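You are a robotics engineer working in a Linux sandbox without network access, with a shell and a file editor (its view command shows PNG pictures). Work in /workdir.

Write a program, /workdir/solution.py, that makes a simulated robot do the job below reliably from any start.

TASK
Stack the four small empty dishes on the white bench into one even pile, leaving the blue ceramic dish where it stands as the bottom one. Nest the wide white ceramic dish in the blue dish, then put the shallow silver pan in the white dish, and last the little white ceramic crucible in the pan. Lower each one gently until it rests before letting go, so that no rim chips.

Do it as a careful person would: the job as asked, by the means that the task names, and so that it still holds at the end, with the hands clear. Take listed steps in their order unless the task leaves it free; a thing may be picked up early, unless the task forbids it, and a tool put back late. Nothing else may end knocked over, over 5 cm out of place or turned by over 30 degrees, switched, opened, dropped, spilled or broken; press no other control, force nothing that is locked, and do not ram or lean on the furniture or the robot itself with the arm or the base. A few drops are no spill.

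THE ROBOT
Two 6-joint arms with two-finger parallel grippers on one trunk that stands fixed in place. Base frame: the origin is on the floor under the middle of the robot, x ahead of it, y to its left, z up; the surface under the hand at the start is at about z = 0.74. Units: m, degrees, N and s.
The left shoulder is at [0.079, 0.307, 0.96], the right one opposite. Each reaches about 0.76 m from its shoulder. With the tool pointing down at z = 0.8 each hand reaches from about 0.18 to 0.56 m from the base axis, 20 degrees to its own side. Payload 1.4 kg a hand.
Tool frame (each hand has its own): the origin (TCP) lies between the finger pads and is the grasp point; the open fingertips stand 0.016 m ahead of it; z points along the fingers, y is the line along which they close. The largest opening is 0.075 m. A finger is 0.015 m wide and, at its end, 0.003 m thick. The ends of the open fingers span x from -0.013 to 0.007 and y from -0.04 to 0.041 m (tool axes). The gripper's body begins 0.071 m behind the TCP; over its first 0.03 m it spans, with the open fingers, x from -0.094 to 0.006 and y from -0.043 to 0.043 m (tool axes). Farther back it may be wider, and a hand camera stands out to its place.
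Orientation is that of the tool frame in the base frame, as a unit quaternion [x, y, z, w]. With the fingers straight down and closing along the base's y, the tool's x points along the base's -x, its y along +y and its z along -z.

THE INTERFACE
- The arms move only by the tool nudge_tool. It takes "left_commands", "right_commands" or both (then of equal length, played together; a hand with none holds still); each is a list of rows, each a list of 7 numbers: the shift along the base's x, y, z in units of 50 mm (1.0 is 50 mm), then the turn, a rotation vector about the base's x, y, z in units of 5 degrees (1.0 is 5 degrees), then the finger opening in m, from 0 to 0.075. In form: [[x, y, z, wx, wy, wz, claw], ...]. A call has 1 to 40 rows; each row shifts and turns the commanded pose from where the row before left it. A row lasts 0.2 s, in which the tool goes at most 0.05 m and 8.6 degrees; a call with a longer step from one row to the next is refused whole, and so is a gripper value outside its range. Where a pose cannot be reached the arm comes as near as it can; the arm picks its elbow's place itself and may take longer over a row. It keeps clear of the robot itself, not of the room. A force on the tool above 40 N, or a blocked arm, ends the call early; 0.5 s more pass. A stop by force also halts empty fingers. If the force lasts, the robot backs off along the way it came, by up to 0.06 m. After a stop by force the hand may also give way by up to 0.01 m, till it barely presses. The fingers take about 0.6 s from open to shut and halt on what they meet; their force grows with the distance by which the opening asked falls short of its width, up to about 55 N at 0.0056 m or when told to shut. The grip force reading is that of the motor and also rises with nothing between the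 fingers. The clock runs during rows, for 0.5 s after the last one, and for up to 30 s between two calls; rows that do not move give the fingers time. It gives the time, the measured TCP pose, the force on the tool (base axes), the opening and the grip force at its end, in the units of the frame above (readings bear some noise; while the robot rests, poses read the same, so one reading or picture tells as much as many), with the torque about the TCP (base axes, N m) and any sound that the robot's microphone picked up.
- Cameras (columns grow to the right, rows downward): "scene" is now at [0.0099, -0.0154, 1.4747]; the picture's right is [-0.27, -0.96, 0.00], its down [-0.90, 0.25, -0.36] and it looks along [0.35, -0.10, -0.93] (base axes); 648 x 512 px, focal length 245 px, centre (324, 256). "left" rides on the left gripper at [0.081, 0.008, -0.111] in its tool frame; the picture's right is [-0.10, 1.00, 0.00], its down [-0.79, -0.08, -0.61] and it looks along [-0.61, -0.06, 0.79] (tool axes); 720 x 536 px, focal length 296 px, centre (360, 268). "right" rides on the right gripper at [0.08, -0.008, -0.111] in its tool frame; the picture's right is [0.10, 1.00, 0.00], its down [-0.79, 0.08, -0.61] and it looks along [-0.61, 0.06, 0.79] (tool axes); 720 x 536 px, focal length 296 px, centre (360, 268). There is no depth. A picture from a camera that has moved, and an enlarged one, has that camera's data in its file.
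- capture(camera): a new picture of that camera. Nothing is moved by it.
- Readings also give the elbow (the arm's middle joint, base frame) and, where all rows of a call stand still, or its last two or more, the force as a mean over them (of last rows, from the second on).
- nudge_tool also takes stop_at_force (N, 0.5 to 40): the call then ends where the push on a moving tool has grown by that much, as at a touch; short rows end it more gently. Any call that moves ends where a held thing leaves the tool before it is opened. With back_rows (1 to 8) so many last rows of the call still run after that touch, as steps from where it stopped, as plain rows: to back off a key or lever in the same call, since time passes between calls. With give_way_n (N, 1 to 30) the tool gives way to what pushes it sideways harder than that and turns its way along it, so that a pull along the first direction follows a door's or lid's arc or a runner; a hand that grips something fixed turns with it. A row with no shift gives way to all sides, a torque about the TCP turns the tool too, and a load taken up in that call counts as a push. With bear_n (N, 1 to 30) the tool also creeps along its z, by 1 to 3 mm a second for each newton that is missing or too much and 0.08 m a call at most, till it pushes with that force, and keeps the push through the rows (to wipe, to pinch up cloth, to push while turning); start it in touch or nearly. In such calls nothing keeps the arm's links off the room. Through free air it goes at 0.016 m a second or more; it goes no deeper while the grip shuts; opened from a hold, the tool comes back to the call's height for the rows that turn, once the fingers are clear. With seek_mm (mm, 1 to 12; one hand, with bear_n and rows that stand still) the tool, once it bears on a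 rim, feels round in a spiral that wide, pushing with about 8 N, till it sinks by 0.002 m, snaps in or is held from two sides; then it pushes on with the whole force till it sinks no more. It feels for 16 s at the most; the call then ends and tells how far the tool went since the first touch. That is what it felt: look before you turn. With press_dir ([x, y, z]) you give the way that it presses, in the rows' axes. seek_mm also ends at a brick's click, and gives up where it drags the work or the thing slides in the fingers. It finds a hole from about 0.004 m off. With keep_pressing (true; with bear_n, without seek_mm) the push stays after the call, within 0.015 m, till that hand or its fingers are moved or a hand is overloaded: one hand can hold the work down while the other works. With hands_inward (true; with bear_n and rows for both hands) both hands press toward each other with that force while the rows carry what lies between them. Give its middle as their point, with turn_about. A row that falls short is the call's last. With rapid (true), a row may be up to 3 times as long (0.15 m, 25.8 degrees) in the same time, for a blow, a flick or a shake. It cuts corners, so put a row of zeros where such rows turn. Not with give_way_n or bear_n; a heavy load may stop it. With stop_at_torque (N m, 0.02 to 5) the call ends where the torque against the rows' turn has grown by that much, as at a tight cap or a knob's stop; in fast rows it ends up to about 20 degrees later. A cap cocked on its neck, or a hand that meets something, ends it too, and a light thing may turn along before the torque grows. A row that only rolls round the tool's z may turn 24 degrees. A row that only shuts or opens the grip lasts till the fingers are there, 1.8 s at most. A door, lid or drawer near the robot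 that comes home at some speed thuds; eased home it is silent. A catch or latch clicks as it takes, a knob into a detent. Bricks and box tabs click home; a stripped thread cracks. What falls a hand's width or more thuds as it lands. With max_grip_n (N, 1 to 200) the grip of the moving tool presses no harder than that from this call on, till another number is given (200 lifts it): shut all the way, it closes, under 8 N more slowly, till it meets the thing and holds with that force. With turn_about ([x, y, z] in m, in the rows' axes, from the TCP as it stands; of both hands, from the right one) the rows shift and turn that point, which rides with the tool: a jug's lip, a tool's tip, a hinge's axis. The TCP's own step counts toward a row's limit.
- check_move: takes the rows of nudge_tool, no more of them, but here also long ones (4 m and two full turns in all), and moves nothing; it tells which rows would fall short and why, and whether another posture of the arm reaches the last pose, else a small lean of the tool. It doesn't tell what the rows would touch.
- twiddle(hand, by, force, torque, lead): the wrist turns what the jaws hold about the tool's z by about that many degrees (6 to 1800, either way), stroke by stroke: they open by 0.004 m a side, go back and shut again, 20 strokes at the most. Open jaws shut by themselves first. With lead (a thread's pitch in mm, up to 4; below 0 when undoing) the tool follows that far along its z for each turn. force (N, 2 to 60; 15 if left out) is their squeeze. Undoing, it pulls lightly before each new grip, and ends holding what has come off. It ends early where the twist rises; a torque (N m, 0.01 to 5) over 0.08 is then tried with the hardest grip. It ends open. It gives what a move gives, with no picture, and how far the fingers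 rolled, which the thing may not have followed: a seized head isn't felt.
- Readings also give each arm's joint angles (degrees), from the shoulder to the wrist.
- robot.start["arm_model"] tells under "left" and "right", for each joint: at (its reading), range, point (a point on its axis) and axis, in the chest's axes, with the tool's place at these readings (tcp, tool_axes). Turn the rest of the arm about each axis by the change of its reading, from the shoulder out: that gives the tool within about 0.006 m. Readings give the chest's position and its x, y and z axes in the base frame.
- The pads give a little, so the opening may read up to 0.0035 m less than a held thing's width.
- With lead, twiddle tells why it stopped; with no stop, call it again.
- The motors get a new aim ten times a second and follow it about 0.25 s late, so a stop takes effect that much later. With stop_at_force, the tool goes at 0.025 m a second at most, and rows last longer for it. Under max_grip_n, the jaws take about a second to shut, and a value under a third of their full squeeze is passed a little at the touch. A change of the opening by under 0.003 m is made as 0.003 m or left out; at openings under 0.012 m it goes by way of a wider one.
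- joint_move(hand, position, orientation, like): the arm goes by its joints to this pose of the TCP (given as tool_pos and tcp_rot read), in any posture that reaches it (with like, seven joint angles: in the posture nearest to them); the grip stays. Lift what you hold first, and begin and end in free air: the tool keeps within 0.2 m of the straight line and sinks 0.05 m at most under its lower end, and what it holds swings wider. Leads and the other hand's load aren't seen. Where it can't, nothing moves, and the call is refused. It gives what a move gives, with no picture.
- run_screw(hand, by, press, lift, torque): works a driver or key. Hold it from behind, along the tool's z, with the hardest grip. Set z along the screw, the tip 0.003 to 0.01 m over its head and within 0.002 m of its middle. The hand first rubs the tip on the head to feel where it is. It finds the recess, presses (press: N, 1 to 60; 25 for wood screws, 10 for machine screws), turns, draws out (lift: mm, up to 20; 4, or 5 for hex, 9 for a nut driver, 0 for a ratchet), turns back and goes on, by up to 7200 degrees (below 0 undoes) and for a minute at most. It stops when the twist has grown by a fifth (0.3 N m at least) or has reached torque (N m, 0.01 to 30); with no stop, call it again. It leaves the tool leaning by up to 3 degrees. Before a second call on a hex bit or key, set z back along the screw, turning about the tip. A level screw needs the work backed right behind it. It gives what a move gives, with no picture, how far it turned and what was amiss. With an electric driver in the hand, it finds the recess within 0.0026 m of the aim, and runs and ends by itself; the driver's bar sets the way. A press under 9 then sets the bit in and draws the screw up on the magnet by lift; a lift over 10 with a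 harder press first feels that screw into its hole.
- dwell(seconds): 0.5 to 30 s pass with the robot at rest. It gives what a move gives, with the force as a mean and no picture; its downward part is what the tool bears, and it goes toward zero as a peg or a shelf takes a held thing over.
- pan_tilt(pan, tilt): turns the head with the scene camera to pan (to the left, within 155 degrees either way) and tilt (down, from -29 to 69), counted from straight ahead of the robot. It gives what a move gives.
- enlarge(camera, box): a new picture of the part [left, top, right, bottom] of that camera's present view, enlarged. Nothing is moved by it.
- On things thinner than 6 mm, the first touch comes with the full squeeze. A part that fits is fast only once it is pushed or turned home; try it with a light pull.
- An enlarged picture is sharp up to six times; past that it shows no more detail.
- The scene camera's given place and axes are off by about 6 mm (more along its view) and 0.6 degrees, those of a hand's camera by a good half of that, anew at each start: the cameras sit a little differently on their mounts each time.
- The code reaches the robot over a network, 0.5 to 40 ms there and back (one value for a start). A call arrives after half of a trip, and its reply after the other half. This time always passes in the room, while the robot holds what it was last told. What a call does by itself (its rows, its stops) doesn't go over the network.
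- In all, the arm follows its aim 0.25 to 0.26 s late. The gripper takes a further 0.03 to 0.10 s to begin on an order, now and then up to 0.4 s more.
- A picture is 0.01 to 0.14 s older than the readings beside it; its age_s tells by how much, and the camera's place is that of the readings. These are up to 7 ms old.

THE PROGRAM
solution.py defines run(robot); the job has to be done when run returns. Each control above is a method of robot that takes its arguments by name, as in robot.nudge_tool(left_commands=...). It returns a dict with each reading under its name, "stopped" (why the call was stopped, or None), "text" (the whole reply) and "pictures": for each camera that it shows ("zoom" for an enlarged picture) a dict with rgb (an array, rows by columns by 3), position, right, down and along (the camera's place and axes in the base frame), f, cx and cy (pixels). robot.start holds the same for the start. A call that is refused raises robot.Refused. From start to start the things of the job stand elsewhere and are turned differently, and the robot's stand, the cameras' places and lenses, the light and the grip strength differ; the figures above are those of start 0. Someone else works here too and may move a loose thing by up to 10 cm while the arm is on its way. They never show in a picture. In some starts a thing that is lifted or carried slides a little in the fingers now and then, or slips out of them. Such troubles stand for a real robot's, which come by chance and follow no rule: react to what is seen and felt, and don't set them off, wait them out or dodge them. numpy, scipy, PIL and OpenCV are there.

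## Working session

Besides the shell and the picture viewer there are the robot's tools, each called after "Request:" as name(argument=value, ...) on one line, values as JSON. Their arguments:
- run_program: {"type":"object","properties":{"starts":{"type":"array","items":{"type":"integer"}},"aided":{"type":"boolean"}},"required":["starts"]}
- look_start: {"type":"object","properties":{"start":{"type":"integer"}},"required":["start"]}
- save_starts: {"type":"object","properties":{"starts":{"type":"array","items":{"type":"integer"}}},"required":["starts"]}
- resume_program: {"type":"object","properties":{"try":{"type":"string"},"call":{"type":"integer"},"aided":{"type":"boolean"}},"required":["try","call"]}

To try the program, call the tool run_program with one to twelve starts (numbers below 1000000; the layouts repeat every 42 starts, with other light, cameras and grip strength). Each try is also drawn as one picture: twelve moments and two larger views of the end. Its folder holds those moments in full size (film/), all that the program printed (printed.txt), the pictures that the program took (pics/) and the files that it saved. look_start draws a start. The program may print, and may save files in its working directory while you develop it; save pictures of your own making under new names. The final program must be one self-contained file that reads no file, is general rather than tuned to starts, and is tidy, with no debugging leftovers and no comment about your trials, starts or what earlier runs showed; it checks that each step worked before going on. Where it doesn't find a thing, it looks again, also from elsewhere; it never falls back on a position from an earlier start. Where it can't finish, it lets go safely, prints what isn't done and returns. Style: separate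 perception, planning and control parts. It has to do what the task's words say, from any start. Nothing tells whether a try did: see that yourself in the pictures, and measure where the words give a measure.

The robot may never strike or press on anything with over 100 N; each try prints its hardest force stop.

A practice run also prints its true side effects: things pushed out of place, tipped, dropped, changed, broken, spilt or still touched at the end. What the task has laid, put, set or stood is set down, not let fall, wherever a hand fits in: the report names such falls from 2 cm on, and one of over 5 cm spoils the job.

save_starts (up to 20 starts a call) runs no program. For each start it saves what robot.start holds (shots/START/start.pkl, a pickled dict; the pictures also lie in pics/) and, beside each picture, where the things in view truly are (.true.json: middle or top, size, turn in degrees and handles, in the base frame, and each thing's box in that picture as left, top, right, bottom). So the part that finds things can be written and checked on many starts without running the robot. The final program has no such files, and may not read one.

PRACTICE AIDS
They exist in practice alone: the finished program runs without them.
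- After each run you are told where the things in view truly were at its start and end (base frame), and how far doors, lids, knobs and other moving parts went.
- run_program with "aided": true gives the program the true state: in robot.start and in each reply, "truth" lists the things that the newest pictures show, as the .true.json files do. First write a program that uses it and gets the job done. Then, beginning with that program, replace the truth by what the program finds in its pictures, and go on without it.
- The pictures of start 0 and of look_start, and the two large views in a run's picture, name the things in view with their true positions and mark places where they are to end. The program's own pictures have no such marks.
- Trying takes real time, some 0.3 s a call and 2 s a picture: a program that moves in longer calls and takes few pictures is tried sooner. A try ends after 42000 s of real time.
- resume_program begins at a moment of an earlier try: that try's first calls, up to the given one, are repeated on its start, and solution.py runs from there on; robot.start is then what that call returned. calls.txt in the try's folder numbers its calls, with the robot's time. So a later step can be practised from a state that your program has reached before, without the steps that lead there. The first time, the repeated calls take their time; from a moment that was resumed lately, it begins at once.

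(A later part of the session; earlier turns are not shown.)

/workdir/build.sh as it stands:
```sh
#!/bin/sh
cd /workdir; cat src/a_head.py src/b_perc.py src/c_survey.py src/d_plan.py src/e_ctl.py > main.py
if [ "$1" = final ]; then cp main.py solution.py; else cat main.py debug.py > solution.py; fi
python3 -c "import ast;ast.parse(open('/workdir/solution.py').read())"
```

```bash
cd /workdir && cat debug.py brief.sh mkdrop.sh t36.py t32.py; ./build.sh
```

```text
# ---- debug wrapper
import pickle, traceback
np.set_printoptions(precision=1, suppress=True, linewidth=220)
D = dict(n=0, truth={}, log=[], job=None, lines=[], brief=[])
NAMES = {'rinsing dish': BLUE, 'etching dish': WHITE, 'weighing pan': PAN, 'crucible': CRUCIBLE}
def say(*a, brief=False):
    line = f"{D['n']:3d} " + ' '.join(str(x) for x in a); D['lines'].append(line)
    if brief: D['brief'].append(line)
_print = print
def print(*a): say(*a, brief=True)
def draw(view, dishes):
    img = view.rgb.astype(np.uint8)[:, :, ::-1].copy()
    img[view.blocked] = img[view.blocked] // 4 * 3 + np.uint8([0, 25, 40])
    for d in dishes:
        for e, col in zip(d.shape.edges, [(0, 0, 255), (0, 160, 0), (255, 0, 255), (0, 140, 255), (255, 100, 0)]):
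            _, uv, _, seen = outline(view, d, e, [o for o in dishes if o is not d], 60)
            for p in uv[seen & view.shows(uv)]:
                cv2.circle(img, tuple(np.rint(p * 16).astype(int)), 18, col, -1, cv2.LINE_AA, 4)
    return img
def tr(shape):
    shape = WHITE if shape is NEST else shape
    t = next((D['truth'].get(n) for n, s in NAMES.items() if s is shape), None)
    return '' if not t else f"T{np.array(t['centre'])*1000} foot {t['foot_top_z'][0]} tilt {t['tilt']}"
def wrap(cls, name):
    def deco(f):
        old = getattr(cls, name); setattr(cls, name, lambda *a, **k: f(old, *a, **k))
    return deco
@wrap(Link, 'call')
def _(old, self, name, **k):
    D['n'] += 1; r = old(self, name, **k)
    for t in r.get('truth', []): D['truth'][t['name']] = t
    if r.get('stopped'): say('STOP', r['stopped'])
    D['log'].append(dict(kind='call', n=D['n'], name=name, args=k, text=r.get('text', '')[:1500] if name != 'enlarge' else ''))
    if 'ound' in r.get('text', ''): say('SOUND', [l for l in r['text'].split('\n') if 'ound' in l], brief=True)
    return r
_locate = locate
def locate(view, guess, span, others=(), lean=0.1):
    d = _locate(view, guess, span, others, lean)
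    cv2.imwrite(f"f{D['n']:03d}_{d.shape.name[:3]}.jpg", draw(view, [d, *others]), [cv2.IMWRITE_JPEG_QUALITY, 88])
    D['log'].append(dict(kind='locate', n=D['n'], eye=view.eye, axes=view.axes, name=d.shape.name, guess=(guess.centre, guess.axis), span=span, lean=lean, fit=(d.centre, d.axis, d.score), others=[(o.shape.name, o.centre, o.axis) for o in others], truth={n: D['truth'].get(n) for n in NAMES}, f=view.focal, middle=view.middle, blocked=np.packbits(view.blocked)))
    say('  fit', d.shape.name[:5], f'{d.score:.2f}', d.centre * 1000, 'moved', (d.centre - guess.centre) * 1000, 'tilt', np.degrees(d.axis[:2]), tr(d.shape))
    return d
@wrap(Arm, 'creep')
def _(old, self, place, turn, *a, **k):
    q0 = self.joints(); old(self, place, turn, *a, **k); p, R = self.pose()
    D['log'].append(dict(kind='creep', n=D['n'], side=self.side, q0=q0, q=self.joints(), aim=self.aim, sent=self.sent, held=self.grip and self.grip.dish.shape.name, sag=self._sag(self.aim)))
    say('    creep z', f'{p[2]*1000:.1f}', 'err', (p - place) * 1000, np.degrees(turn_vector(R @ turn.T)), 'F', self.read('ft_force'), 'w', self.read('width'))
@wrap(Arm, 'travel')
def _(old, self, *a, **k):
    old(self, *a, **k); say('    travel lead', np.degrees(self.aim - self.joints()), 'q', np.degrees(self.joints()).round().astype(int), 'off', np.degrees(self.offset))
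@wrap(Arm, 'calibrate')
def _(old, self, spot):
    e = self.lens.eye; old(self, spot); say('calibrate', self.side, spot * 1000, self.calibrated, (self.lens.eye - e) * 1000, brief=not self.calibrated)
@wrap(Arm, 'set_fingers')
def _(old, self, *a, **k):
    old(self, *a, **k); say('  fingers', a, self.read('width'), self.read('grip_force'))
def true_of(shape):
    shape = WHITE if shape is NEST else shape
    t = next((D['truth'].get(n) for n, s in NAMES.items() if s is shape), None)
    return t and (np.array(t['centre']) + [0, 0, shape.height / 2]) * 1000
def _rel(old, self, arm, *a, **k):
    r = old(self, arm, *a, **k); g = arm.grip.dish; rel = (arm.holding().centre - r.centre) * 1000
    T = true_of(g.shape) - true_of(r.shape) if D['truth'] else None
    D['log'].append(dict(kind='rel', n=D['n'], name=g.shape.name, rel=rel, true=T))
    say('  held', g.centre * 1000, np.degrees(np.arcsin(g.axis[:2])), 'level', np.degrees(turn_vector(arm.level)), f'rel {rel} true {T}'); return r
wrap(Job, 'find_base')(_rel); wrap(Job, 'follow_base')(_rel)
_follow = follow
def follow(view, guess):
    d = _follow(view, guess)
    cv2.imwrite(f"f{D['n']:03d}_{d.shape.name[:3]}.jpg", draw(view, [d]), [cv2.IMWRITE_JPEG_QUALITY, 88])
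    say('  follow', d.shape.name[:5], f'{d.score:.2f}', 'moved', (d.centre - guess.centre) * 1000); return d
_sp = Job.sight_pan
def sight_pan(arm, base):
    b, p = _sp(arm, base); T = true_of(PAN) - true_of(WHITE) if D['truth'] else None
    say('  panlook', f'{b.score:.2f} {p.score:.2f}', 'rel', (p.centre - b.centre) * 1000, 'true', T, 'tips', (arm.pose()[0] + arm.pose()[1] @ TIP_MID - p.centre) * 1000); return b, p
Job.sight_pan = staticmethod(sight_pan)
@wrap(Job, 'release')
def _(old, self, arm):
    say('RELEASE', arm.grip.dish.shape.name, tr(arm.grip.dish.shape)); old(self, arm)
@wrap(Job, 'look_around')
def _(old, self, *a):
    old(self, *a); s = self.survey
    say('SURVEY pile', len(s.pile))
    for d in s.dishes(): say('   ', d.shape.name[:5], f'{d.score:.2f}', d.centre * 1000, f'{np.degrees(d.tilt()):.1f}', tr(d.shape))
_tone = tone
def tone(view, points, bc):
    c = _tone(view, points, bc); D['log'].append(dict(kind='tone', n=D['n'], at=points.reshape(-1, 3).mean(0), count=points.size // 3, c=c)); return c
_plan = plan_transfer
def plan_transfer(*a):
    p = _plan(*a); say('PLAN', p.dish.shape.name, p.side, f'{p.merit:.2f}', np.degrees(np.arcsin(p.grip.dish.axis[:2])), np.degrees([p.take_from, p.put_from]), 'RELAY %s' % (p.goal.centre * 1000) if p.base is None else '', brief=p.base is None); return p
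_run = run
def run(robot):
    try: _run(robot)
    except Exception: say(traceback.format_exc(), brief=True)
    finally:
        if D['truth']: say('END off', *(np.round((true_of(s) - true_of(BLUE))).astype(int) for s in PILE[1:]), brief=True)
        open('log.txt', 'w').write('\n'.join(D['lines']) + '\n'); pickle.dump(D['log'], open('log.pkl', 'wb')); _print('\n'.join(D['brief']))
_run2 = run
def run(robot):
    if 'left' not in robot.start.get('pictures', {}):
        robot.start['pictures'] = {s: robot.capture(camera=s)['pictures'][s] for s in ('left', 'right')}
    _run2(robot)
#!/bin/sh
# brief.sh run from to : log without creeps and survey rows
awk -v a=$2 -v b=$3 '$1>=a && $1<=b' runs/$1/log.txt | grep -v -E "$4^\s*[0-9]+     (blue|white|pan|cruci) " | sed -E 's/ +/ /g; s/\[ /[/g; s/ \]/]/g' | cut -c1-170
#!/bin/sh
cd /workdir; ./build.sh; sed "s/\[SHAPES\]/[$1]/; s/lo=LO/lo=$2/; s/hi=HI/hi=$3/" drop.py >> solution.py
import sys; sys.argv=['x','0','0']
exec(open('t8.py').read())
d=pickle.load(open('shots/3/start.pkl','rb')); B={h:Kinematics(d['arm_model'][h],np.array(d['chest position'])) for h in('left','right')}
for sh,tilt,off,z in((PAN,61,.082,.781),(PAN,44,.098,.778),(WHITE,30,.098,.791),(WHITE,-30,.001,.800)):
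 print(sh.name,tilt)
 for pile in([.548,-.226],[.45,-.26],[.53,.04],[.6,.06]):
  line=''
  for a in range(0,360,45):
    T={'rinsing dish':pile,'etching dish':[.5,.45],'weighing pan':[.5,-.5],'crucible':[.5,.3]}
    s=S(T,np.array([.735,.395,.953])); w=heading(np.radians(a)); t=np.radians(tilt)
    if sh is PAN: s.pile.append(s.pile[-1].seat_for(WHITE)); del s.loose[WHITE]
    s.loose[sh]=Dish(sh,np.r_[pile,z]+off*w,np.cos(t)*UP+np.sin(t)*w)
    try:
        p=plan_transfer(B,s,sh,Counter()); b=B[p.side]; home=np.array([.2,.45 if p.side=='left' else -.45,1]); q=b.solve(home,Arm.DOWN,b.rest)
        P,R=p.grip.pose(p.dish,p.take_from); up=p.grip.dish.carried_by(*p.grip.raised(CLEAR,P,R))
        r=b.route(q,[(b.gate(P),R),p.grip.raised(HOVER,P,R),(P,R)],.03); r2=r and b.route(r[-1],[p.grip.pose(*k) for k in carry_way(s,p.grip,up,p.take_from,p.goal.moved(UP*.04),p.put_from)],.03)
        line+=f"{a}:{p.side[0]} {p.merit:.2f} {np.degrees(p.take_from):+3.0f}{'R' if p.base is None else ''}{'' if r else ' NOWAY'}{' NOCARRY' if r and not r2 else ''}| "
    except Trouble: line+=f'{a}: none | '
  print('  ',line,flush=True)
import pickle,glob,sys,numpy as np
np.set_printoptions(precision=1,suppress=True,linewidth=200)
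H={'white dish':30,'pan':13.5,'crucible':40}; R={k:[] for k in H}
for run in sorted(sum((glob.glob(f'runs/{r}_start*') for r in sys.argv[1].split(',')),[])):
    try: log=pickle.load(open(run+'/log.pkl','rb'))
    except Exception: continue
    first=False; seq=None
    for e in log:
        if e['kind']=='locate' and e['span']==.035 and e['name'] in('blue dish','white dish in the blue one') and e['lean']==.1: first=True
        if e['kind']=='rel' and e['true'] is not None:
            if first: seq=[]; R[e['name']].append(seq); first=False
            if seq is not None: seq.append(e['true'][2]-H[e['name']])
for k,v in R.items():
    a=np.array([s[:3] for s in v if len(s)>2]); print(k,len(a),'mean',a.mean(0),'sd',a.std(0),'min',a.min(0),'max',a.max(0)); print('  ',np.sort(a[:,0]))
```

Request:
run_program(starts=[54,55,56,57,58,59,60,61,62,63], aided=true)

```text
start 54: the program ran to its end; ended at 273 s after 184 calls; force stops 0; side effects: none; picture: runs/034_start54/film.png
truly, at the start (base frame, m): etching dish middle [0.533, -0.018, 0.755], turned -25.0 degrees; rinsing dish middle [0.435, -0.263, 0.76], turned -75.0 degrees; weighing pan middle [0.433, -0.461, 0.748], turned -57.0 degrees; crucible middle [0.494, 0.22, 0.76], turned -39.0 degrees; upper grip lever middle [0.642, -0.378, 0.922], turned to 0.0 degrees (shut 0.0, open 55.0); sanding disc middle [0.685, 0.495, 0.965], turned to 0.0 degrees (shut 0.0, open 360.0); lower grip lever middle [0.642, -0.181, 0.872], turned to 0.0 degrees (shut 0.0, open 55.0); upper right grip jaw middle [0.688, -0.295, 0.995], slid to 0.0 (shut 0.0, open 0.003); upper left grip jaw middle [0.688, -0.264, 0.995], slid to 0.0 (shut 0.0, open 0.003); lower right grip jaw middle [0.688, -0.295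, 0.859], slid to 0.0 (shut 0.0, open 0.003); lower left grip jaw middle [0.688, -0.264, 0.859], slid to 0.0 (shut 0.0, open 0.003); belt tension lever middle [0.742, 0.305, 0.944], turned to -0.0 degrees (shut 0.0, open 40.0)
truly, at the end (base frame, m): etching dish middle [0.434, -0.264, 0.778], turned -49.0 degrees; rinsing dish middle [0.434, -0.264, 0.76], turned -75.0 degrees; weighing pan middle [0.437, -0.264, 0.775], turned -49.0 degrees; crucible middle [0.435, -0.263, 0.791], turned -63.0 degrees; crosshead down button middle [0.562, -0.693, 0.998], slid to -0.0 (shut 0.0, open 0.004); crosshead up button middle [0.562, -0.693, 1.04], slid to -0.0 (shut 0.0, open 0.004); tensile test button middle [0.562, -0.693, 0.945], slid to -0.0 (shut 0.0, open 0.004)
truly, parts that move: upper grip lever turns from 0 (shut) to 55 (open) degrees: 0 at the start, 0 to 0 on the way, 0 at the end; sanding disc turns from 0 (shut) to 360 (open) degrees: 0 at the start, 0 to 0 on the way, 0 at the end; lower grip lever turns from 0 (shut) to 55 (open) degrees: 0 at the start, 0 to 0 on the way, 0 at the end; upper right grip jaw slides from 0 (shut) to 3 (open) mm: 0 at the start, 0 to 0 on the way, 0 at the end; upper left grip jaw slides from 0 (shut) to 3 (open) mm: 0 at the start, 0 to 0 on the way, 0 at the end; lower right grip jaw slides from 0 (shut) to 3 (open) mm: 0 at the start, 0 to 0 on the way, 0 at the end; lower left grip jaw slides from 0 (shut) to 3 (open) mm: 0 at the start, 0 to 0 on the way, 0 at the end; belt tension lever turns from 0 (shut) to 40 (open) degrees: -0 at the start, -0 to -0 on the way, -0 at the end
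113 PLAN crucible left 0.90 [-18.   0.] [  0. -24.] RELAY [452.  -8. 780.]
184 The four dishes are in one even pile.
184 END off [ 0  0 13] [3 0 2] [ 1  1 31]

start 55: the program ran to its end; ended at 277 s after 178 calls; force stops 0; side effects: none; picture: runs/034_start55/film.png
truly, at the start (base frame, m): etching dish middle [0.548, -0.074, 0.755], turned -170.0 degrees; rinsing dish middle [0.56, -0.272, 0.76], turned -121.0 degrees; weighing pan middle [0.541, -0.504, 0.748], turned 79.0 degrees; crucible middle [0.575, 0.116, 0.76], turned 166.0 degrees; lower grip lever middle [0.642, -0.231, 0.872], turned to 0.0 degrees (shut 0.0, open 55.0); upper grip lever middle [0.642, -0.428, 0.922], turned to 0.0 degrees (shut 0.0, open 55.0); upper left grip jaw middle [0.688, -0.314, 0.995], slid to 0.0 (shut 0.0, open 0.003); upper right grip jaw middle [0.688, -0.345, 0.995], slid to 0.0 (shut 0.0, open 0.003); lower left grip jaw middle [0.688, -0.314, 0.859], slid to 0.0 (shut 0.0, open 0.003); lower right grip jaw middle [0.688, -0.345, 0.859], slid to 0.0 (shut 0.0, open 0.003); sanding disc middle [0.685, 0.445, 0.965], turned to 0.0 degrees (shut 0.0, open 360.0); crosshead middle [0.692, -0.335, 1.219], slid to -0.0 (shut 0.0, open 0.28); belt tension lever middle [0.742, 0.255, 0.944], turned to -0.0 degrees (shut 0.0, open 40.0)
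truly, at the end (base frame, m): etching dish middle [0.56, -0.272, 0.782], turned 179.0 degrees; rinsing dish middle [0.559, -0.272, 0.76], turned -122.0 degrees; weighing pan middle [0.562, -0.271, 0.778], turned 79.0 degrees; crucible middle [0.557, -0.271, 0.794], turned 161.0 degrees; upper grip lever middle [0.642, -0.428, 0.922], turned to 0.0 degrees (shut 0.0, open 55.0)
truly, parts that move: lower grip lever turns from 0 (shut) to 55 (open) degrees: 0 at the start, 0 to 0 on the way, 0 at the end; upper grip lever turns from 0 (shut) to 55 (open) degrees: 0 at the start, 0 to 0 on the way, 0 at the end; upper left grip jaw slides from 0 (shut) to 3 (open) mm: 0 at the start, 0 to 0 on the way, 0 at the end; upper right grip jaw slides from 0 (shut) to 3 (open) mm: 0 at the start, 0 to 0 on the way, 0 at the end; lower left grip jaw slides from 0 (shut) to 3 (open) mm: 0 at the start, 0 to 0 on the way, 0 at the end; lower right grip jaw slides from 0 (shut) to 3 (open) mm: 0 at the start, 0 to 0 on the way, 0 at the end; sanding disc turns from 0 (shut) to 360 (open) degrees: 0 at the start, 0 to 0 on the way, 0 at the end; crosshead slides from 0 (shut) to 280 (open) mm: -0 at the start, -0 to -0 on the way, -0 at the end
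 94 PLAN crucible left 0.90 [-28.   0.] [0. 0.] RELAY [452.  -8. 780.]
178 The four dishes are in one even pile.
178 END off [ 1  0 17] [3 1 5] [-2  1 34]

start 56: the program ran to its end; ended at 502 s after 287 calls; force stops 0; side effects: none; picture: runs/034_start56/film.png
truly, at the start (base frame, m): etching dish middle [0.461, 0.237, 0.755], turned 17.0 degrees; rinsing dish middle [0.552, 0.035, 0.76], turned 164.0 degrees; weighing pan middle [0.54, -0.151, 0.748], turned 45.0 degrees; crucible middle [0.484, 0.414, 0.76], turned -90.0 degrees; lower grip lever middle [0.642, -0.181, 0.872], turned to 0.0 degrees (shut 0.0, open 55.0); upper left grip jaw middle [0.688, -0.264, 0.995], slid to 0.0 (shut 0.0, open 0.003); upper right grip jaw middle [0.688, -0.295, 0.995], slid to 0.0 (shut 0.0, open 0.003); upper grip lever middle [0.642, -0.378, 0.922], turned to 0.0 degrees (shut 0.0, open 55.0)
truly, at the end (base frame, m): etching dish middle [0.554, 0.036, 0.781], turned -9.0 degrees; rinsing dish middle [0.554, 0.036, 0.76], turned 165.0 degrees; weighing pan middle [0.555, 0.036, 0.777], turned 59.0 degrees; crucible middle [0.484, 0.414, 0.76], turned -90.0 degrees; crosshead down button middle [0.562, -0.693, 0.998], slid to -0.0 (shut 0.0, open 0.004); crosshead up button middle [0.562, -0.693, 1.04], slid to -0.0 (shut 0.0, open 0.004); tensile test button middle [0.562, -0.693, 0.945], slid to -0.0 (shut 0.0, open 0.004)
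truly, parts that move: lower grip lever turns from 0 (shut) to 55 (open) degrees: 0 at the start, 0 to 0 on the way, 0 at the end; upper left grip jaw slides from 0 (shut) to 3 (open) mm: 0 at the start, 0 to 0 on the way, 0 at the end; upper right grip jaw slides from 0 (shut) to 3 (open) mm: 0 at the start, 0 to 0 on the way, 0 at the end; upper grip lever turns from 0 (shut) to 55 (open) degrees: 0 at the start, 0 to 0 on the way, 0 at the end; crosshead down button slides from 0 (shut) to 4 (open) mm: -0 at the start, -0 to -0 on the way, -0 at the end; tensile test button slides from 0 (shut) to 4 (open) mm: -0 at the start, -0 to -0 on the way, -0 at the end; belt tension lever turns from 0 (shut) to 40 (open) degrees: -0 at the start, -0 to -0 on the way, -0 at the end; belt sander power switch turns from 0 (shut) to 24 (open) degrees: -0 at the start, -0 to -0 on the way, -0 at the end
136 Looking again: the crucible is not where it was.
148 Looking again: the crucible is not where it was.
160 Looking again: the crucible is not where it was.
172 Looking again: the crucible is not where it was.
184 Looking again: the crucible is not where it was.
194 Looking again: the crucible is not where it was.
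204 Looking again: the crucible is not where it was.
214 Looking again: the crucible is not where it was.
226 Looking again: the crucible is not where it was.
238 Looking again: the crucible is not where it was.
249 Looking again: the crucible is not where it was.
259 Looking again: the crucible is not where it was.
271 Looking again: the crucible is not where it was.
281 Looking again: something holds up the left hand.
287 Not done, not in the pile: crucible.
287 END off [ 0  0 16] [1 0 4] [-70 378   0]

start 57: the program ran to its end; ended at 203 s after 142 calls; force stops 0; side effects: none; picture: runs/034_start57/film.png
truly, at the start (base frame, m): etching dish middle [0.507, -0.066, 0.755], turned 65.0 degrees; rinsing dish middle [0.557, -0.248, 0.76], turned 159.0 degrees; weighing pan middle [0.49, -0.443, 0.748], turned -156.0 degrees; crucible middle [0.478, 0.104, 0.76], turned -77.0 degrees; upper grip lever middle [0.642, -0.428, 0.922], turned to 0.0 degrees (shut 0.0, open 55.0); sanding disc middle [0.685, 0.445, 0.965], turned to 0.0 degrees (shut 0.0, open 360.0); lower grip lever middle [0.642, -0.231, 0.872], turned to 0.0 degrees (shut 0.0, open 55.0); upper left grip jaw middle [0.688, -0.314, 0.995], slid to 0.0 (shut 0.0, open 0.003); upper right grip jaw middle [0.688, -0.345, 0.995], slid to 0.0 (shut 0.0, open 0.003); lower left grip jaw middle [0.688, -0.314, 0.859], slid to 0.0 (shut 0.0, open 0.003); lower right grip jaw middle [0.688, -0.345, 0.859], slid to 0.0 (shut 0.0, open 0.003); crosshead middle [0.692, -0.335, 1.219], slid to -0.0 (shut 0.0, open 0.28); belt sander power switch middle [0.72, 0.445, 0.799], turned to -0.0 degrees (shut 0.0, open 24.0); belt tension lever middle [0.742, 0.255, 0.944], turned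 to -0.0 degrees (shut 0.0, open 40.0)
truly, at the end (base frame, m): etching dish middle [0.557, -0.249, 0.779], turned 53.0 degrees; rinsing dish middle [0.557, -0.249, 0.76], turned 158.0 degrees; weighing pan middle [0.559, -0.248, 0.775], turned -148.0 degrees; crucible middle [0.559, -0.248, 0.792], turned -88.0 degrees; upper grip lever middle [0.642, -0.428, 0.922], turned to 0.0 degrees (shut 0.0, open 55.0)
truly, parts that move: upper grip lever turns from 0 (shut) to 55 (open) degrees: 0 at the start, 0 to 0 on the way, 0 at the end; sanding disc turns from 0 (shut) to 360 (open) degrees: 0 at the start, 0 to 0 on the way, 0 at the end; lower grip lever turns from 0 (shut) to 55 (open) degrees: 0 at the start, 0 to 0 on the way, 0 at the end; upper left grip jaw slides from 0 (shut) to 3 (open) mm: 0 at the start, 0 to 0 on the way, 0 at the end; upper right grip jaw slides from 0 (shut) to 3 (open) mm: 0 at the start, 0 to 0 on the way, 0 at the end; lower left grip jaw slides from 0 (shut) to 3 (open) mm: 0 at the start, 0 to 0 on the way, 0 at the end; lower right grip jaw slides from 0 (shut) to 3 (open) mm: 0 at the start, 0 to 0 on the way, 0 at the end; crosshead slides from 0 (shut) to 280 (open) mm: -0 at the start, -0 to -0 on the way, -0 at the end
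142 The four dishes are in one even pile.
142 END off [ 0  0 14] [2 1 2] [ 2  1 32]

start 58: the program ran to its end; ended at 217 s after 154 calls; force stops 0; side effects: none; picture: runs/034_start58/film.png
truly, at the start (base frame, m): etching dish middle [0.379, -0.098, 0.755], turned 10.0 degrees; rinsing dish middle [0.505, -0.267, 0.76], turned -70.0 degrees; weighing pan middle [0.441, -0.51, 0.748], turned 65.0 degrees; crucible middle [0.478, 0.044, 0.76], turned -114.0 degrees; upper grip lever middle [0.592, -0.478, 0.922], turned to 0.0 degrees (shut 0.0, open 55.0); upper right grip jaw middle [0.638, -0.395, 0.995], slid to 0.0 (shut 0.0, open 0.003); lower grip lever middle [0.592, -0.281, 0.872], turned to 0.0 degrees (shut 0.0, open 55.0); upper left grip jaw middle [0.638, -0.364, 0.995], slid to 0.0 (shut 0.0, open 0.003); sanding disc middle [0.635, 0.395, 0.965], turned to 0.0 degrees (shut 0.0, open 360.0); lower right grip jaw middle [0.638, -0.395, 0.859], slid to 0.0 (shut 0.0, open 0.003); lower left grip jaw middle [0.638, -0.364, 0.859], slid to 0.0 (shut 0.0, open 0.003); crosshead middle [0.642, -0.385, 1.219], slid to -0.0 (shut 0.0, open 0.28); belt tension lever middle [0.692, 0.205, 0.944], turned to -0.0 degrees (shut 0.0, open 40.0); test speed dial middle [0.508, -0.806, 0.852], turned to 120.0 degrees (shut 0.0, open 240.0)
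truly, at the end (base frame, m): etching dish middle [0.505, -0.267, 0.781], turned 2.0 degrees; rinsing dish middle [0.505, -0.267, 0.76], turned -70.0 degrees; weighing pan middle [0.507, -0.268, 0.777], turned 81.0 degrees; crucible middle [0.506, -0.266, 0.793], turned -102.0 degrees; upper grip lever middle [0.592, -0.478, 0.922], turned to 0.0 degrees (shut 0.0, open 55.0); sanding disc middle [0.635, 0.395, 0.965], turned to 0.0 degrees (shut 0.0, open 360.0); upper right grip jaw middle [0.638, -0.395, 0.995], slid to 0.0 (shut 0.0, open 0.003); lower grip lever middle [0.592, -0.281, 0.872], turned to 0.0 degrees (shut 0.0, open 55.0); upper left grip jaw middle [0.638, -0.364, 0.995], slid to 0.0 (shut 0.0, open 0.003)
truly, parts that move: upper grip lever turns from 0 (shut) to 55 (open) degrees: 0 at the start, 0 to 0 on the way, 0 at the end; upper right grip jaw slides from 0 (shut) to 3 (open) mm: 0 at the start, 0 to 0 on the way, 0 at the end; lower grip lever turns from 0 (shut) to 55 (open) degrees: 0 at the start, 0 to 0 on the way, 0 at the end; upper left grip jaw slides from 0 (shut) to 3 (open) mm: 0 at the start, 0 to 0 on the way, 0 at the end; sanding disc turns from 0 (shut) to 360 (open) degrees: 0 at the start, 0 to 0 on the way, 0 at the end; lower right grip jaw slides from 0 (shut) to 3 (open) mm: 0 at the start, 0 to 0 on the way, 0 at the end; lower left grip jaw slides from 0 (shut) to 3 (open) mm: 0 at the start, 0 to 0 on the way, 0 at the end; crosshead slides from 0 (shut) to 280 (open) mm: -0 at the start, -0 to -0 on the way, -0 at the end
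 12 calibrate right [ 452. -392.  740.] False [0. 0. 0.]
154 The four dishes are in one even pile.
154 END off [ 0  0 16] [ 2 -1  4] [ 1  1 33]

start 59: the program ran to its end; ended at 444 s after 215 calls; force stops 1, the hardest at 40 N; side effects: kept pan was dropped, not set down; weighing pan was let fall 93 cm into its place; picture: runs/034_start59/film.png
truly, at the start (base frame, m): etching dish middle [0.571, 0.196, 0.755], turned 93.0 degrees; rinsing dish middle [0.502, 0.015, 0.76], turned 59.0 degrees; weighing pan middle [0.624, -0.149, 0.748], turned 74.0 degrees; crucible middle [0.58, 0.369, 0.76], turned 6.0 degrees
truly, at the end (base frame, m): etching dish middle [0.502, 0.015, 0.782], turned 69.0 degrees; rinsing dish middle [0.502, 0.015, 0.76], turned 59.0 degrees; weighing pan middle [0.182, -0.521, 0.008], turned -10.0 degrees; crucible middle [0.58, 0.369, 0.76], turned 6.0 degrees
truly, parts that move: sanding disc turns from 0 (shut) to 360 (open) degrees: 0 at the start, 0 to 0 on the way, 0 at the end; belt tension lever turns from 0 (shut) to 40 (open) degrees: -0 at the start, -0 to -0 on the way, -0 at the end; belt sander power switch turns from 0 (shut) to 24 (open) degrees: -0 at the start, -0 to -0 on the way, -0 at the end; lower grip lever turns from 0 (shut) to 55 (open) degrees: 0 at the start, 0 to 0 on the way, 0 at the end; lower left grip jaw slides from 0 (shut) to 3 (open) mm: 0 at the start, 0 to 0 on the way, 0 at the end; lower right grip jaw slides from 0 (shut) to 3 (open) mm: 0 at the start, 0 to 0 on the way, 0 at the end; upper left grip jaw slides from 0 (shut) to 3 (open) mm: 0 at the start, 0 to 0 on the way, 0 at the end; upper grip lever turns from 0 (shut) to 55 (open) degrees: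 0 at the start, 0 to 0 on the way, 0 at the end
 63 Looking again: the right arm stopped: stopped in row 1 (right hand): the force on the tool passed its limit at 40 N (the readings are from after the stop); the commanded pose is now the measured one.
 70 Looking again: the pan does not show anywhere.
 82 Looking again: the pan does not show anywhere.
 93 Looking again: the pan does not show anywhere.
105 Looking again: the pan does not show anywhere.
116 Looking again: the pan does not show anywhere.
128 Looking again: no hand can take the pan to the pile.
137 Looking again: the pan is not where it was.
145 Looking again: the pan does not show anywhere.
156 Looking again: no hand can take the pan to the pile.
161 Looking again: the pan does not show anywhere.
173 Looking again: the pan does not show anywhere.
184 Looking again: the pan does not show anywhere.
196 Looking again: the pan does not show anywhere.
209 Looking again: the pan is not where it was.
215 Not done, not in the pile: pan, crucible.
215 END off [ 0  0 17] [-320 -536 -765] [ 78 354   0]

start 60: the program ran to its end; ended at 240 s after 164 calls; force stops 0; side effects: none; picture: runs/034_start60/film.png
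truly, at the start (base frame, m): etching dish middle [0.583, 0.145, 0.755], turned -108.0 degrees; rinsing dish middle [0.536, -0.034, 0.76], turned 20.0 degrees; weighing pan middle [0.569, -0.177, 0.748], turned -86.0 degrees; crucible middle [0.585, 0.269, 0.76], turned 168.0 degrees; lower grip lever middle [0.692, -0.231, 0.872], turned to 0.0 degrees (shut 0.0, open 55.0)
truly, at the end (base frame, m): etching dish middle [0.535, -0.034, 0.782], turned -120.0 degrees; rinsing dish middle [0.535, -0.034, 0.76], turned 19.0 degrees; weighing pan middle [0.537, -0.033, 0.778], turned -74.0 degrees; crucible middle [0.535, -0.032, 0.795], turned 167.0 degrees
truly, parts that move: lower grip lever turns from 0 (shut) to 55 (open) degrees: 0 at the start, 0 to 0 on the way, 0 at the end; sanding disc turns from 0 (shut) to 360 (open) degrees: 0 at the start, 0 to 0 on the way, 0 at the end; belt sander power switch turns from 0 (shut) to 24 (open) degrees: -0 at the start, -0 to -0 on the way, -0 at the end; belt tension lever turns from 0 (shut) to 40 (open) degrees: -0 at the start, -0 to -0 on the way, -0 at the end; lower left grip jaw slides from 0 (shut) to 3 (open) mm: 0 at the start, 0 to 0 on the way, 0 at the end; lower right grip jaw slides from 0 (shut) to 3 (open) mm: 0 at the start, 0 to 0 on the way, 0 at the end; upper left grip jaw slides from 0 (shut) to 3 (open) mm: 0 at the start, 0 to 0 on the way, 0 at the end; upper grip lever turns from 0 (shut) to 55 (open) degrees: 0 at the start, 0 to 0 on the way, 0 at the end
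164 The four dishes are in one even pile.
164 END off [ 0  0 17] [2 1 5] [ 0  2 35]

start 61: the program ran to its end; ended at 222 s after 148 calls; force stops 0; side effects: none; picture: runs/034_start61/film.png
truly, at the start (base frame, m): etching dish middle [0.548, 0.207, 0.755], turned -11.0 degrees; rinsing dish middle [0.53, 0.04, 0.76], turned 63.0 degrees; weighing pan middle [0.62, -0.235, 0.748], turned -58.0 degrees; crucible middle [0.533, 0.31, 0.76], turned 3.0 degrees; lower grip lever middle [0.692, -0.231, 0.872], turned to 0.0 degrees (shut 0.0, open 55.0)
truly, at the end (base frame, m): etching dish middle [0.531, 0.042, 0.782], turned -24.0 degrees; rinsing dish middle [0.531, 0.042, 0.76], turned 63.0 degrees; weighing pan middle [0.531, 0.041, 0.778], turned -47.0 degrees; crucible middle [0.531, 0.041, 0.795], turned -10.0 degrees
truly, parts that move: lower grip lever turns from 0 (shut) to 55 (open) degrees: 0 at the start, 0 to 0 on the way, 0 at the end; sanding disc turns from 0 (shut) to 360 (open) degrees: 0 at the start, 0 to 0 on the way, 0 at the end; belt sander power switch turns from 0 (shut) to 24 (open) degrees: -0 at the start, -0 to -0 on the way, -0 at the end; belt tension lever turns from 0 (shut) to 40 (open) degrees: -0 at the start, -0 to -0 on the way, -0 at the end; lower left grip jaw slides from 0 (shut) to 3 (open) mm: 0 at the start, 0 to 0 on the way, 0 at the end; upper grip lever turns from 0 (shut) to 55 (open) degrees: 0 at the start, 0 to 0 on the way, 0 at the end; lower right grip jaw slides from 0 (shut) to 3 (open) mm: 0 at the start, 0 to 0 on the way, 0 at the end; upper right grip jaw slides from 0 (shut) to 3 (open) mm: 0 at the start, 0 to 0 on the way, 0 at the end
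148 The four dishes are in one even pile.
148 END off [ 0  0 17] [ 0 -1  5] [ 0 -1 35]

start 62: the program ran to its end; ended at 335 s after 192 calls; force stops 0; side effects: none; picture: runs/034_start62/film.png
truly, at the start (base frame, m): etching dish middle [0.508, -0.007, 0.755], turned 154.0 degrees; rinsing dish middle [0.57, -0.287, 0.76], turned -146.0 degrees; weighing pan middle [0.494, -0.494, 0.748], turned 146.0 degrees; crucible middle [0.4, 0.136, 0.76], turned 158.0 degrees; sanding disc middle [0.685, 0.395, 0.965], turned to 0.0 degrees (shut 0.0, open 360.0); lower grip lever middle [0.642, -0.281, 0.872], turned to 0.0 degrees (shut 0.0, open 55.0); upper left grip jaw middle [0.688, -0.364, 0.995], slid to 0.0 (shut 0.0, open 0.003); upper right grip jaw middle [0.688, -0.395, 0.995], slid to 0.0 (shut 0.0, open 0.003); belt sander power switch middle [0.72, 0.395, 0.799], turned to -0.0 degrees (shut 0.0, open 24.0); lower left grip jaw middle [0.688, -0.364, 0.859], slid to 0.0 (shut 0.0, open 0.003)
truly, at the end (base frame, m): etching dish middle [0.57, -0.287, 0.782], turned 125.0 degrees; rinsing dish middle [0.57, -0.288, 0.76], turned -146.0 degrees; weighing pan middle [0.572, -0.288, 0.778], turned 167.0 degrees; crucible middle [0.571, -0.288, 0.795], turned 157.0 degrees; upper grip lever middle [0.642, -0.478, 0.922], turned to 0.0 degrees (shut 0.0, open 55.0)
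truly, parts that move: sanding disc turns from 0 (shut) to 360 (open) degrees: 0 at the start, 0 to 0 on the way, 0 at the end; lower grip lever turns from 0 (shut) to 55 (open) degrees: 0 at the start, 0 to 0 on the way, 0 at the end; upper left grip jaw slides from 0 (shut) to 3 (open) mm: 0 at the start, 0 to 0 on the way, 0 at the end; upper right grip jaw slides from 0 (shut) to 3 (open) mm: 0 at the start, 0 to 0 on the way, 0 at the end; belt sander power switch turns from 0 (shut) to 24 (open) degrees: -0 at the start, -0 to -0 on the way, -0 at the end; lower left grip jaw slides from 0 (shut) to 3 (open) mm: 0 at the start, 0 to 0 on the way, 0 at the end; upper grip lever turns from 0 (shut) to 55 (open) degrees: 0 at the start, 0 to 0 on the way, 0 at the end; lower right grip jaw slides from 0 (shut) to 3 (open) mm: 0 at the start, 0 to 0 on the way, 0 at the end
 22 Looking again: the right arm stopped: stopped in row 7 (right hand): the held thing left the tool; the commanded pose is now the measured one.
 43 Looking again: the right arm stopped: stopped in row 7 (right hand): the held thing left the tool; the commanded pose is now the measured one.
146 Looking again: a pose is out of reach of the right arm.
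192 The four dishes are in one even pile.
192 END off [ 0  1 17] [2 0 5] [ 1  0 35]

start 63: the program ran to its end; ended at 261 s after 147 calls; force stops 0; side effects: none; picture: runs/034_start63/film.png
truly, at the start (base frame, m): etching dish middle [0.494, 0.019, 0.755], turned 123.0 degrees; rinsing dish middle [0.469, -0.165, 0.76], turned -33.0 degrees; weighing pan middle [0.472, -0.324, 0.748], turned 133.0 degrees; crucible middle [0.473, 0.18, 0.76], turned -20.0 degrees; lower grip lever middle [0.592, -0.281, 0.872], turned to 0.0 degrees (shut 0.0, open 55.0); upper left grip jaw middle [0.638, -0.364, 0.995], slid to 0.0 (shut 0.0, open 0.003); sanding disc middle [0.635, 0.395, 0.965], turned to 0.0 degrees (shut 0.0, open 360.0); upper right grip jaw middle [0.638, -0.395, 0.995], slid to 0.0 (shut 0.0, open 0.003); upper grip lever middle [0.592, -0.478, 0.922], turned to 0.0 degrees (shut 0.0, open 55.0); belt sander power switch middle [0.67, 0.395, 0.799], turned to -0.0 degrees (shut 0.0, open 24.0); crosshead middle [0.642, -0.385, 1.219], slid to -0.0 (shut 0.0, open 0.28); belt tension lever middle [0.692, 0.205, 0.944], turned to -0.0 degrees (shut 0.0, open 40.0)
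truly, at the end (base frame, m): etching dish middle [0.469, -0.166, 0.779], turned 99.0 degrees; rinsing dish middle [0.469, -0.166, 0.76], turned -33.0 degrees; weighing pan middle [0.472, -0.324, 0.748], turned 133.0 degrees; crucible middle [0.473, 0.18, 0.76], turned -20.0 degrees; upper grip lever middle [0.592, -0.478, 0.922], turned to 0.0 degrees (shut 0.0, open 55.0); sanding disc middle [0.635, 0.395, 0.965], turned to 0.0 degrees (shut 0.0, open 360.0); upper right grip jaw middle [0.638, -0.395, 0.995], slid to 0.0 (shut 0.0, open 0.003); lower grip lever middle [0.592, -0.281, 0.872], turned to 0.0 degrees (shut 0.0, open 55.0); upper left grip jaw middle [0.638, -0.364, 0.995], slid to 0.0 (shut 0.0, open 0.003)
truly, parts that move: lower grip lever turns from 0 (shut) to 55 (open) degrees: 0 at the start, 0 to 0 on the way, 0 at the end; upper left grip jaw slides from 0 (shut) to 3 (open) mm: 0 at the start, 0 to 0 on the way, 0 at the end; sanding disc turns from 0 (shut) to 360 (open) degrees: 0 at the start, 0 to 0 on the way, 0 at the end; upper right grip jaw slides from 0 (shut) to 3 (open) mm: 0 at the start, 0 to 0 on the way, 0 at the end; upper grip lever turns from 0 (shut) to 55 (open) degrees: 0 at the start, 0 to 0 on the way, 0 at the end; belt sander power switch turns from 0 (shut) to 24 (open) degrees: -0 at the start, -0 to -0 on the way, -0 at the end; crosshead slides from 0 (shut) to 280 (open) mm: -0 at the start, -0 to -0 on the way, -0 at the end; belt tension lever turns from 0 (shut) to 40 (open) degrees: -0 at the start, -0 to -0 on the way, -0 at the end
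"solution.py", line 1530, in <lambda>
    old = getattr(cls, name); setattr(cls, name, lambda *a, **k: f(old, *a, **k))
                                                                 ~^^^^^^^^^^^^^^
  File "solution.py", line 1586, in _
    old(self, *a); s = self.survey
    ~~~^^^^^^^^^^
  File "solution.py", line 1229, in look_around
    self.survey = Survey(wide, close_ups, hand_views, pile)
                  ~~~~~~^^^^^^^^^^^^^^^^^^^^^^^^^^^^^^^^^^^
  File "solution.py", line 616, in __init__
    self._add(shape, after_fall=bool(pile))
    ~~~~~~~~~^^^^^^^^^^^^^^^^^^^^^^^^^^^^^^
  File "solution.py", line 686, in _add
    askew = self._askew(shape) if fallen else None
            ~~~~~~~~~~~^^^^^^^
  File "solution.py", line 655, in _askew
    dish = best(fit for fit in askew_fits(view, shape, top) if has_its_colour(view, fit, self.bench_colour))
  File "solution.py", line 421, in best
    return max(filter(None, fits), key=lambda dish: dish.score, default=None)
  File "solution.py", line 655, in <genexpr>
    dish = best(fit for fit in askew_fits(view, shape, top) if has_its_colour(view, fit, self.bench_colour))
                                                               ~~~~~~~~~~~~~~^^^^^^^^^^^^^^^^^^^^^^^^^^^^^^
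  File "solution.py", line 585, in has_its_colour
    if shape in (BLUE, WHITE) and wall_is_blue(view, dish, bench_colour, False) != (shape is BLUE):
                                  ~~~~~~~~~~~~^^^^^^^^^^^^^^^^^^^^^^^^^^^^^^^^^
  File "solution.py", line 577, in wall_is_blue
    red, _, blue = tone(view, wall - dish.axis * shape.height * shares, bench_colour)
                   ~~~~^^^^^^^^^^^^^^^^^^^^^^^^^^^^^^^^^^^^^^^^^^^^^^^^^^^^^^^^^^^^^^
  File "solution.py", line 1591, in tone
    c = _tone(view, points, bc); D['log'].append(dict(kind='tone', n=D['n'], at=points.reshape(-1, 3).mean(0), count=points.size // 3, c=c)); return c
  File "solution.py", line 567, in tone
    return np.median(view.colours(points.reshape(1, -1, 3))[0], 0) / bench_colour
                     ~~~~~~~~~~~~^^^^^^^^^^^^^^^^^^^^^^^^^^
  File "solution.py", line 317, in colours
    return self.sample(self.rgb, self.project(points))
           ~~~~~~~~~~~^^^^^^^^^^^^^^^^^^^^^^^^^^^^^^^^
  File "solution.py", line 312, in sample
    flat = pixels.reshape(-1, pixels.shape[-2], 2).astype(np.float32)
           ~~~~~~~~~~~~~~^^^^^^^^^^^^^^^^^^^^^^^^^
ValueError: cannot reshape array of size 0 into shape (0,2)

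147 END off [ 0  0 14] [   3 -158  -25] [  4 346   0]
```

```bash
cd /workdir && ./brief.sh 034_start59 45 72 'XXXX|'; ls runs/034_start59 | head -80
```

```text
 49 fit white 0.57 [498.6 7.4 797.2] moved [-1.1 0. 1.7] tilt [-0.1 0.2] T[502. 15. 782.] foot 0.766 tilt 0
 49 fit pan 0.28 [484.1 -2.6 785.7] moved [-15.6 -10. 1.7] tilt [-0.3 0.] T[624. -149. 748.] foot 0.74 tilt 0
 49 SURVEY pile 2
 49 PLAN pan right 0.80 [0. -19.] [12. 12.] 
 50 travel lead [-0.1 0.6 -0.8 0.1 0.1 -0.] q [0 28 104 34 90 -1] off [0. 0. 0. 0. 0. 0.]
 51 fingers (0.06,) 0.0601 0.1
 53 fingers (0.02,) 0.0199 0.0
 54 calibrate right [524. -296. 740.] True [-5.4 -1. 1.7]
 55 travel lead [0.1 0.8 -1. 0.8 -0.1 -0.3] q [20 48 74 39 93 -82] off [0. 0. 0. 0. 0. 0.]
 56 fit pan 0.70 [624.1 -155. 754.4] moved [3.5 2.2 0.9] tilt [0.2 0.8] T[624. -149. 748.] foot 0.74 tilt 0
 57 creep z 782.2 err [-0.1 -1. -2.5] [-0.2 0.4 0.4] F [0.0, -0.8, 1.1] w 0.0199
 58 fit pan 0.71 [623.7 -150.6 754.2] moved [-0.7 3.4 0.7] tilt [-0. 0.2] T[624. -149. 748.] foot 0.74 tilt 0
 59 creep z 763.0 err [0.2 -0.1 -0.4] [0.3 0.1 -0.1] F [-5.6, -2.0, 0.9] w 0.0199
 60 fit pan 0.68 [623.5 -150.1 753.9] moved [-0.2 0.4 0.4] tilt [-0. -0.] T[624. -149. 748.] foot 0.74 tilt 0
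 61 creep z 757.8 err [-0.5 -1.2 -3.3] [-0.2 -0.3 0.] F [-7.8, -2.7, 1.6] w 0.012
 62 STOP stopped in row 1 (right hand): the force on the tool passed its limit at 40 N (the readings are from after the stop); the commanded pose is now the measured one
 63 creep z 790.5 err [-2. 1.3 -3.3] [-0.2 0.5 0.3] F [9.6, 3.4, -3.0] w 0.0017
 63 Looking again: the right arm stopped: stopped in row 1 (right hand): the force on the tool passed its limit at 40 N (the readings are from after the stop); the comman
 65 travel lead [0.6 0.2 -1. 0.5 0.5 1.] q [-40 -8 108 80 89 -40] off [0.1 -0.2 0.1 -0.1 0. 0.]
 70 fit white 0.56 [497. 8.1 797.2] moved [-1.2 -0. 1.7] tilt [0. 0.1] T[502. 15. 782.] foot 0.766 tilt 0
 70 fit pan 0.28 [486.4 -3.1 779.6] moved [-11.8 -11.2 -4.4] tilt [-0. 0.7] T[210. -486. 968.] foot 0.942 tilt 20
 70 SURVEY pile 2
 70 Looking again: the pan does not show anywhere.
 71 travel lead [0.1 0.7 -0.4 -0.2 0.2 0.4] q [-10 -2 110 62 88 -11] off [-0.1 -0.2 0.2 0.2 -0. 0.1]
calls.txt
f007_whi.jpg
f014_whi.jpg
f016_whi.jpg
f019_whi.jpg
f023_whi.jpg
f025_blu.jpg
f025_whi.jpg
f027_blu.jpg
f027_whi.jpg
f030_blu.jpg
f030_whi.jpg
f033_blu.jpg
f033_whi.jpg
f039_blu.jpg
f039_whi.jpg
f049_pan.jpg
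f049_whi.jpg
f056_pan.jpg
f058_pan.jpg
f060_pan.jpg
f070_pan.jpg
f070_whi.jpg
f082_pan.jpg
f093_pan.jpg
f093_whi.jpg
f105_pan.jpg
f116_pan.jpg
f116_whi.jpg
f128_pan.jpg
f134_pan.jpg
f137_pan.jpg
f145_pan.jpg
f156_pan.jpg
f156_whi.jpg
f161_pan.jpg
f161_whi.jpg
f173_pan.jpg
f184_pan.jpg
f184_whi.jpg
f196_pan.jpg
f207_pan.jpg
f207_whi.jpg
f209_pan.jpg
f215_pan.jpg
f215_whi.jpg
film
film.png
log.pkl
log.txt
pics
printed.txt
solution.py
```

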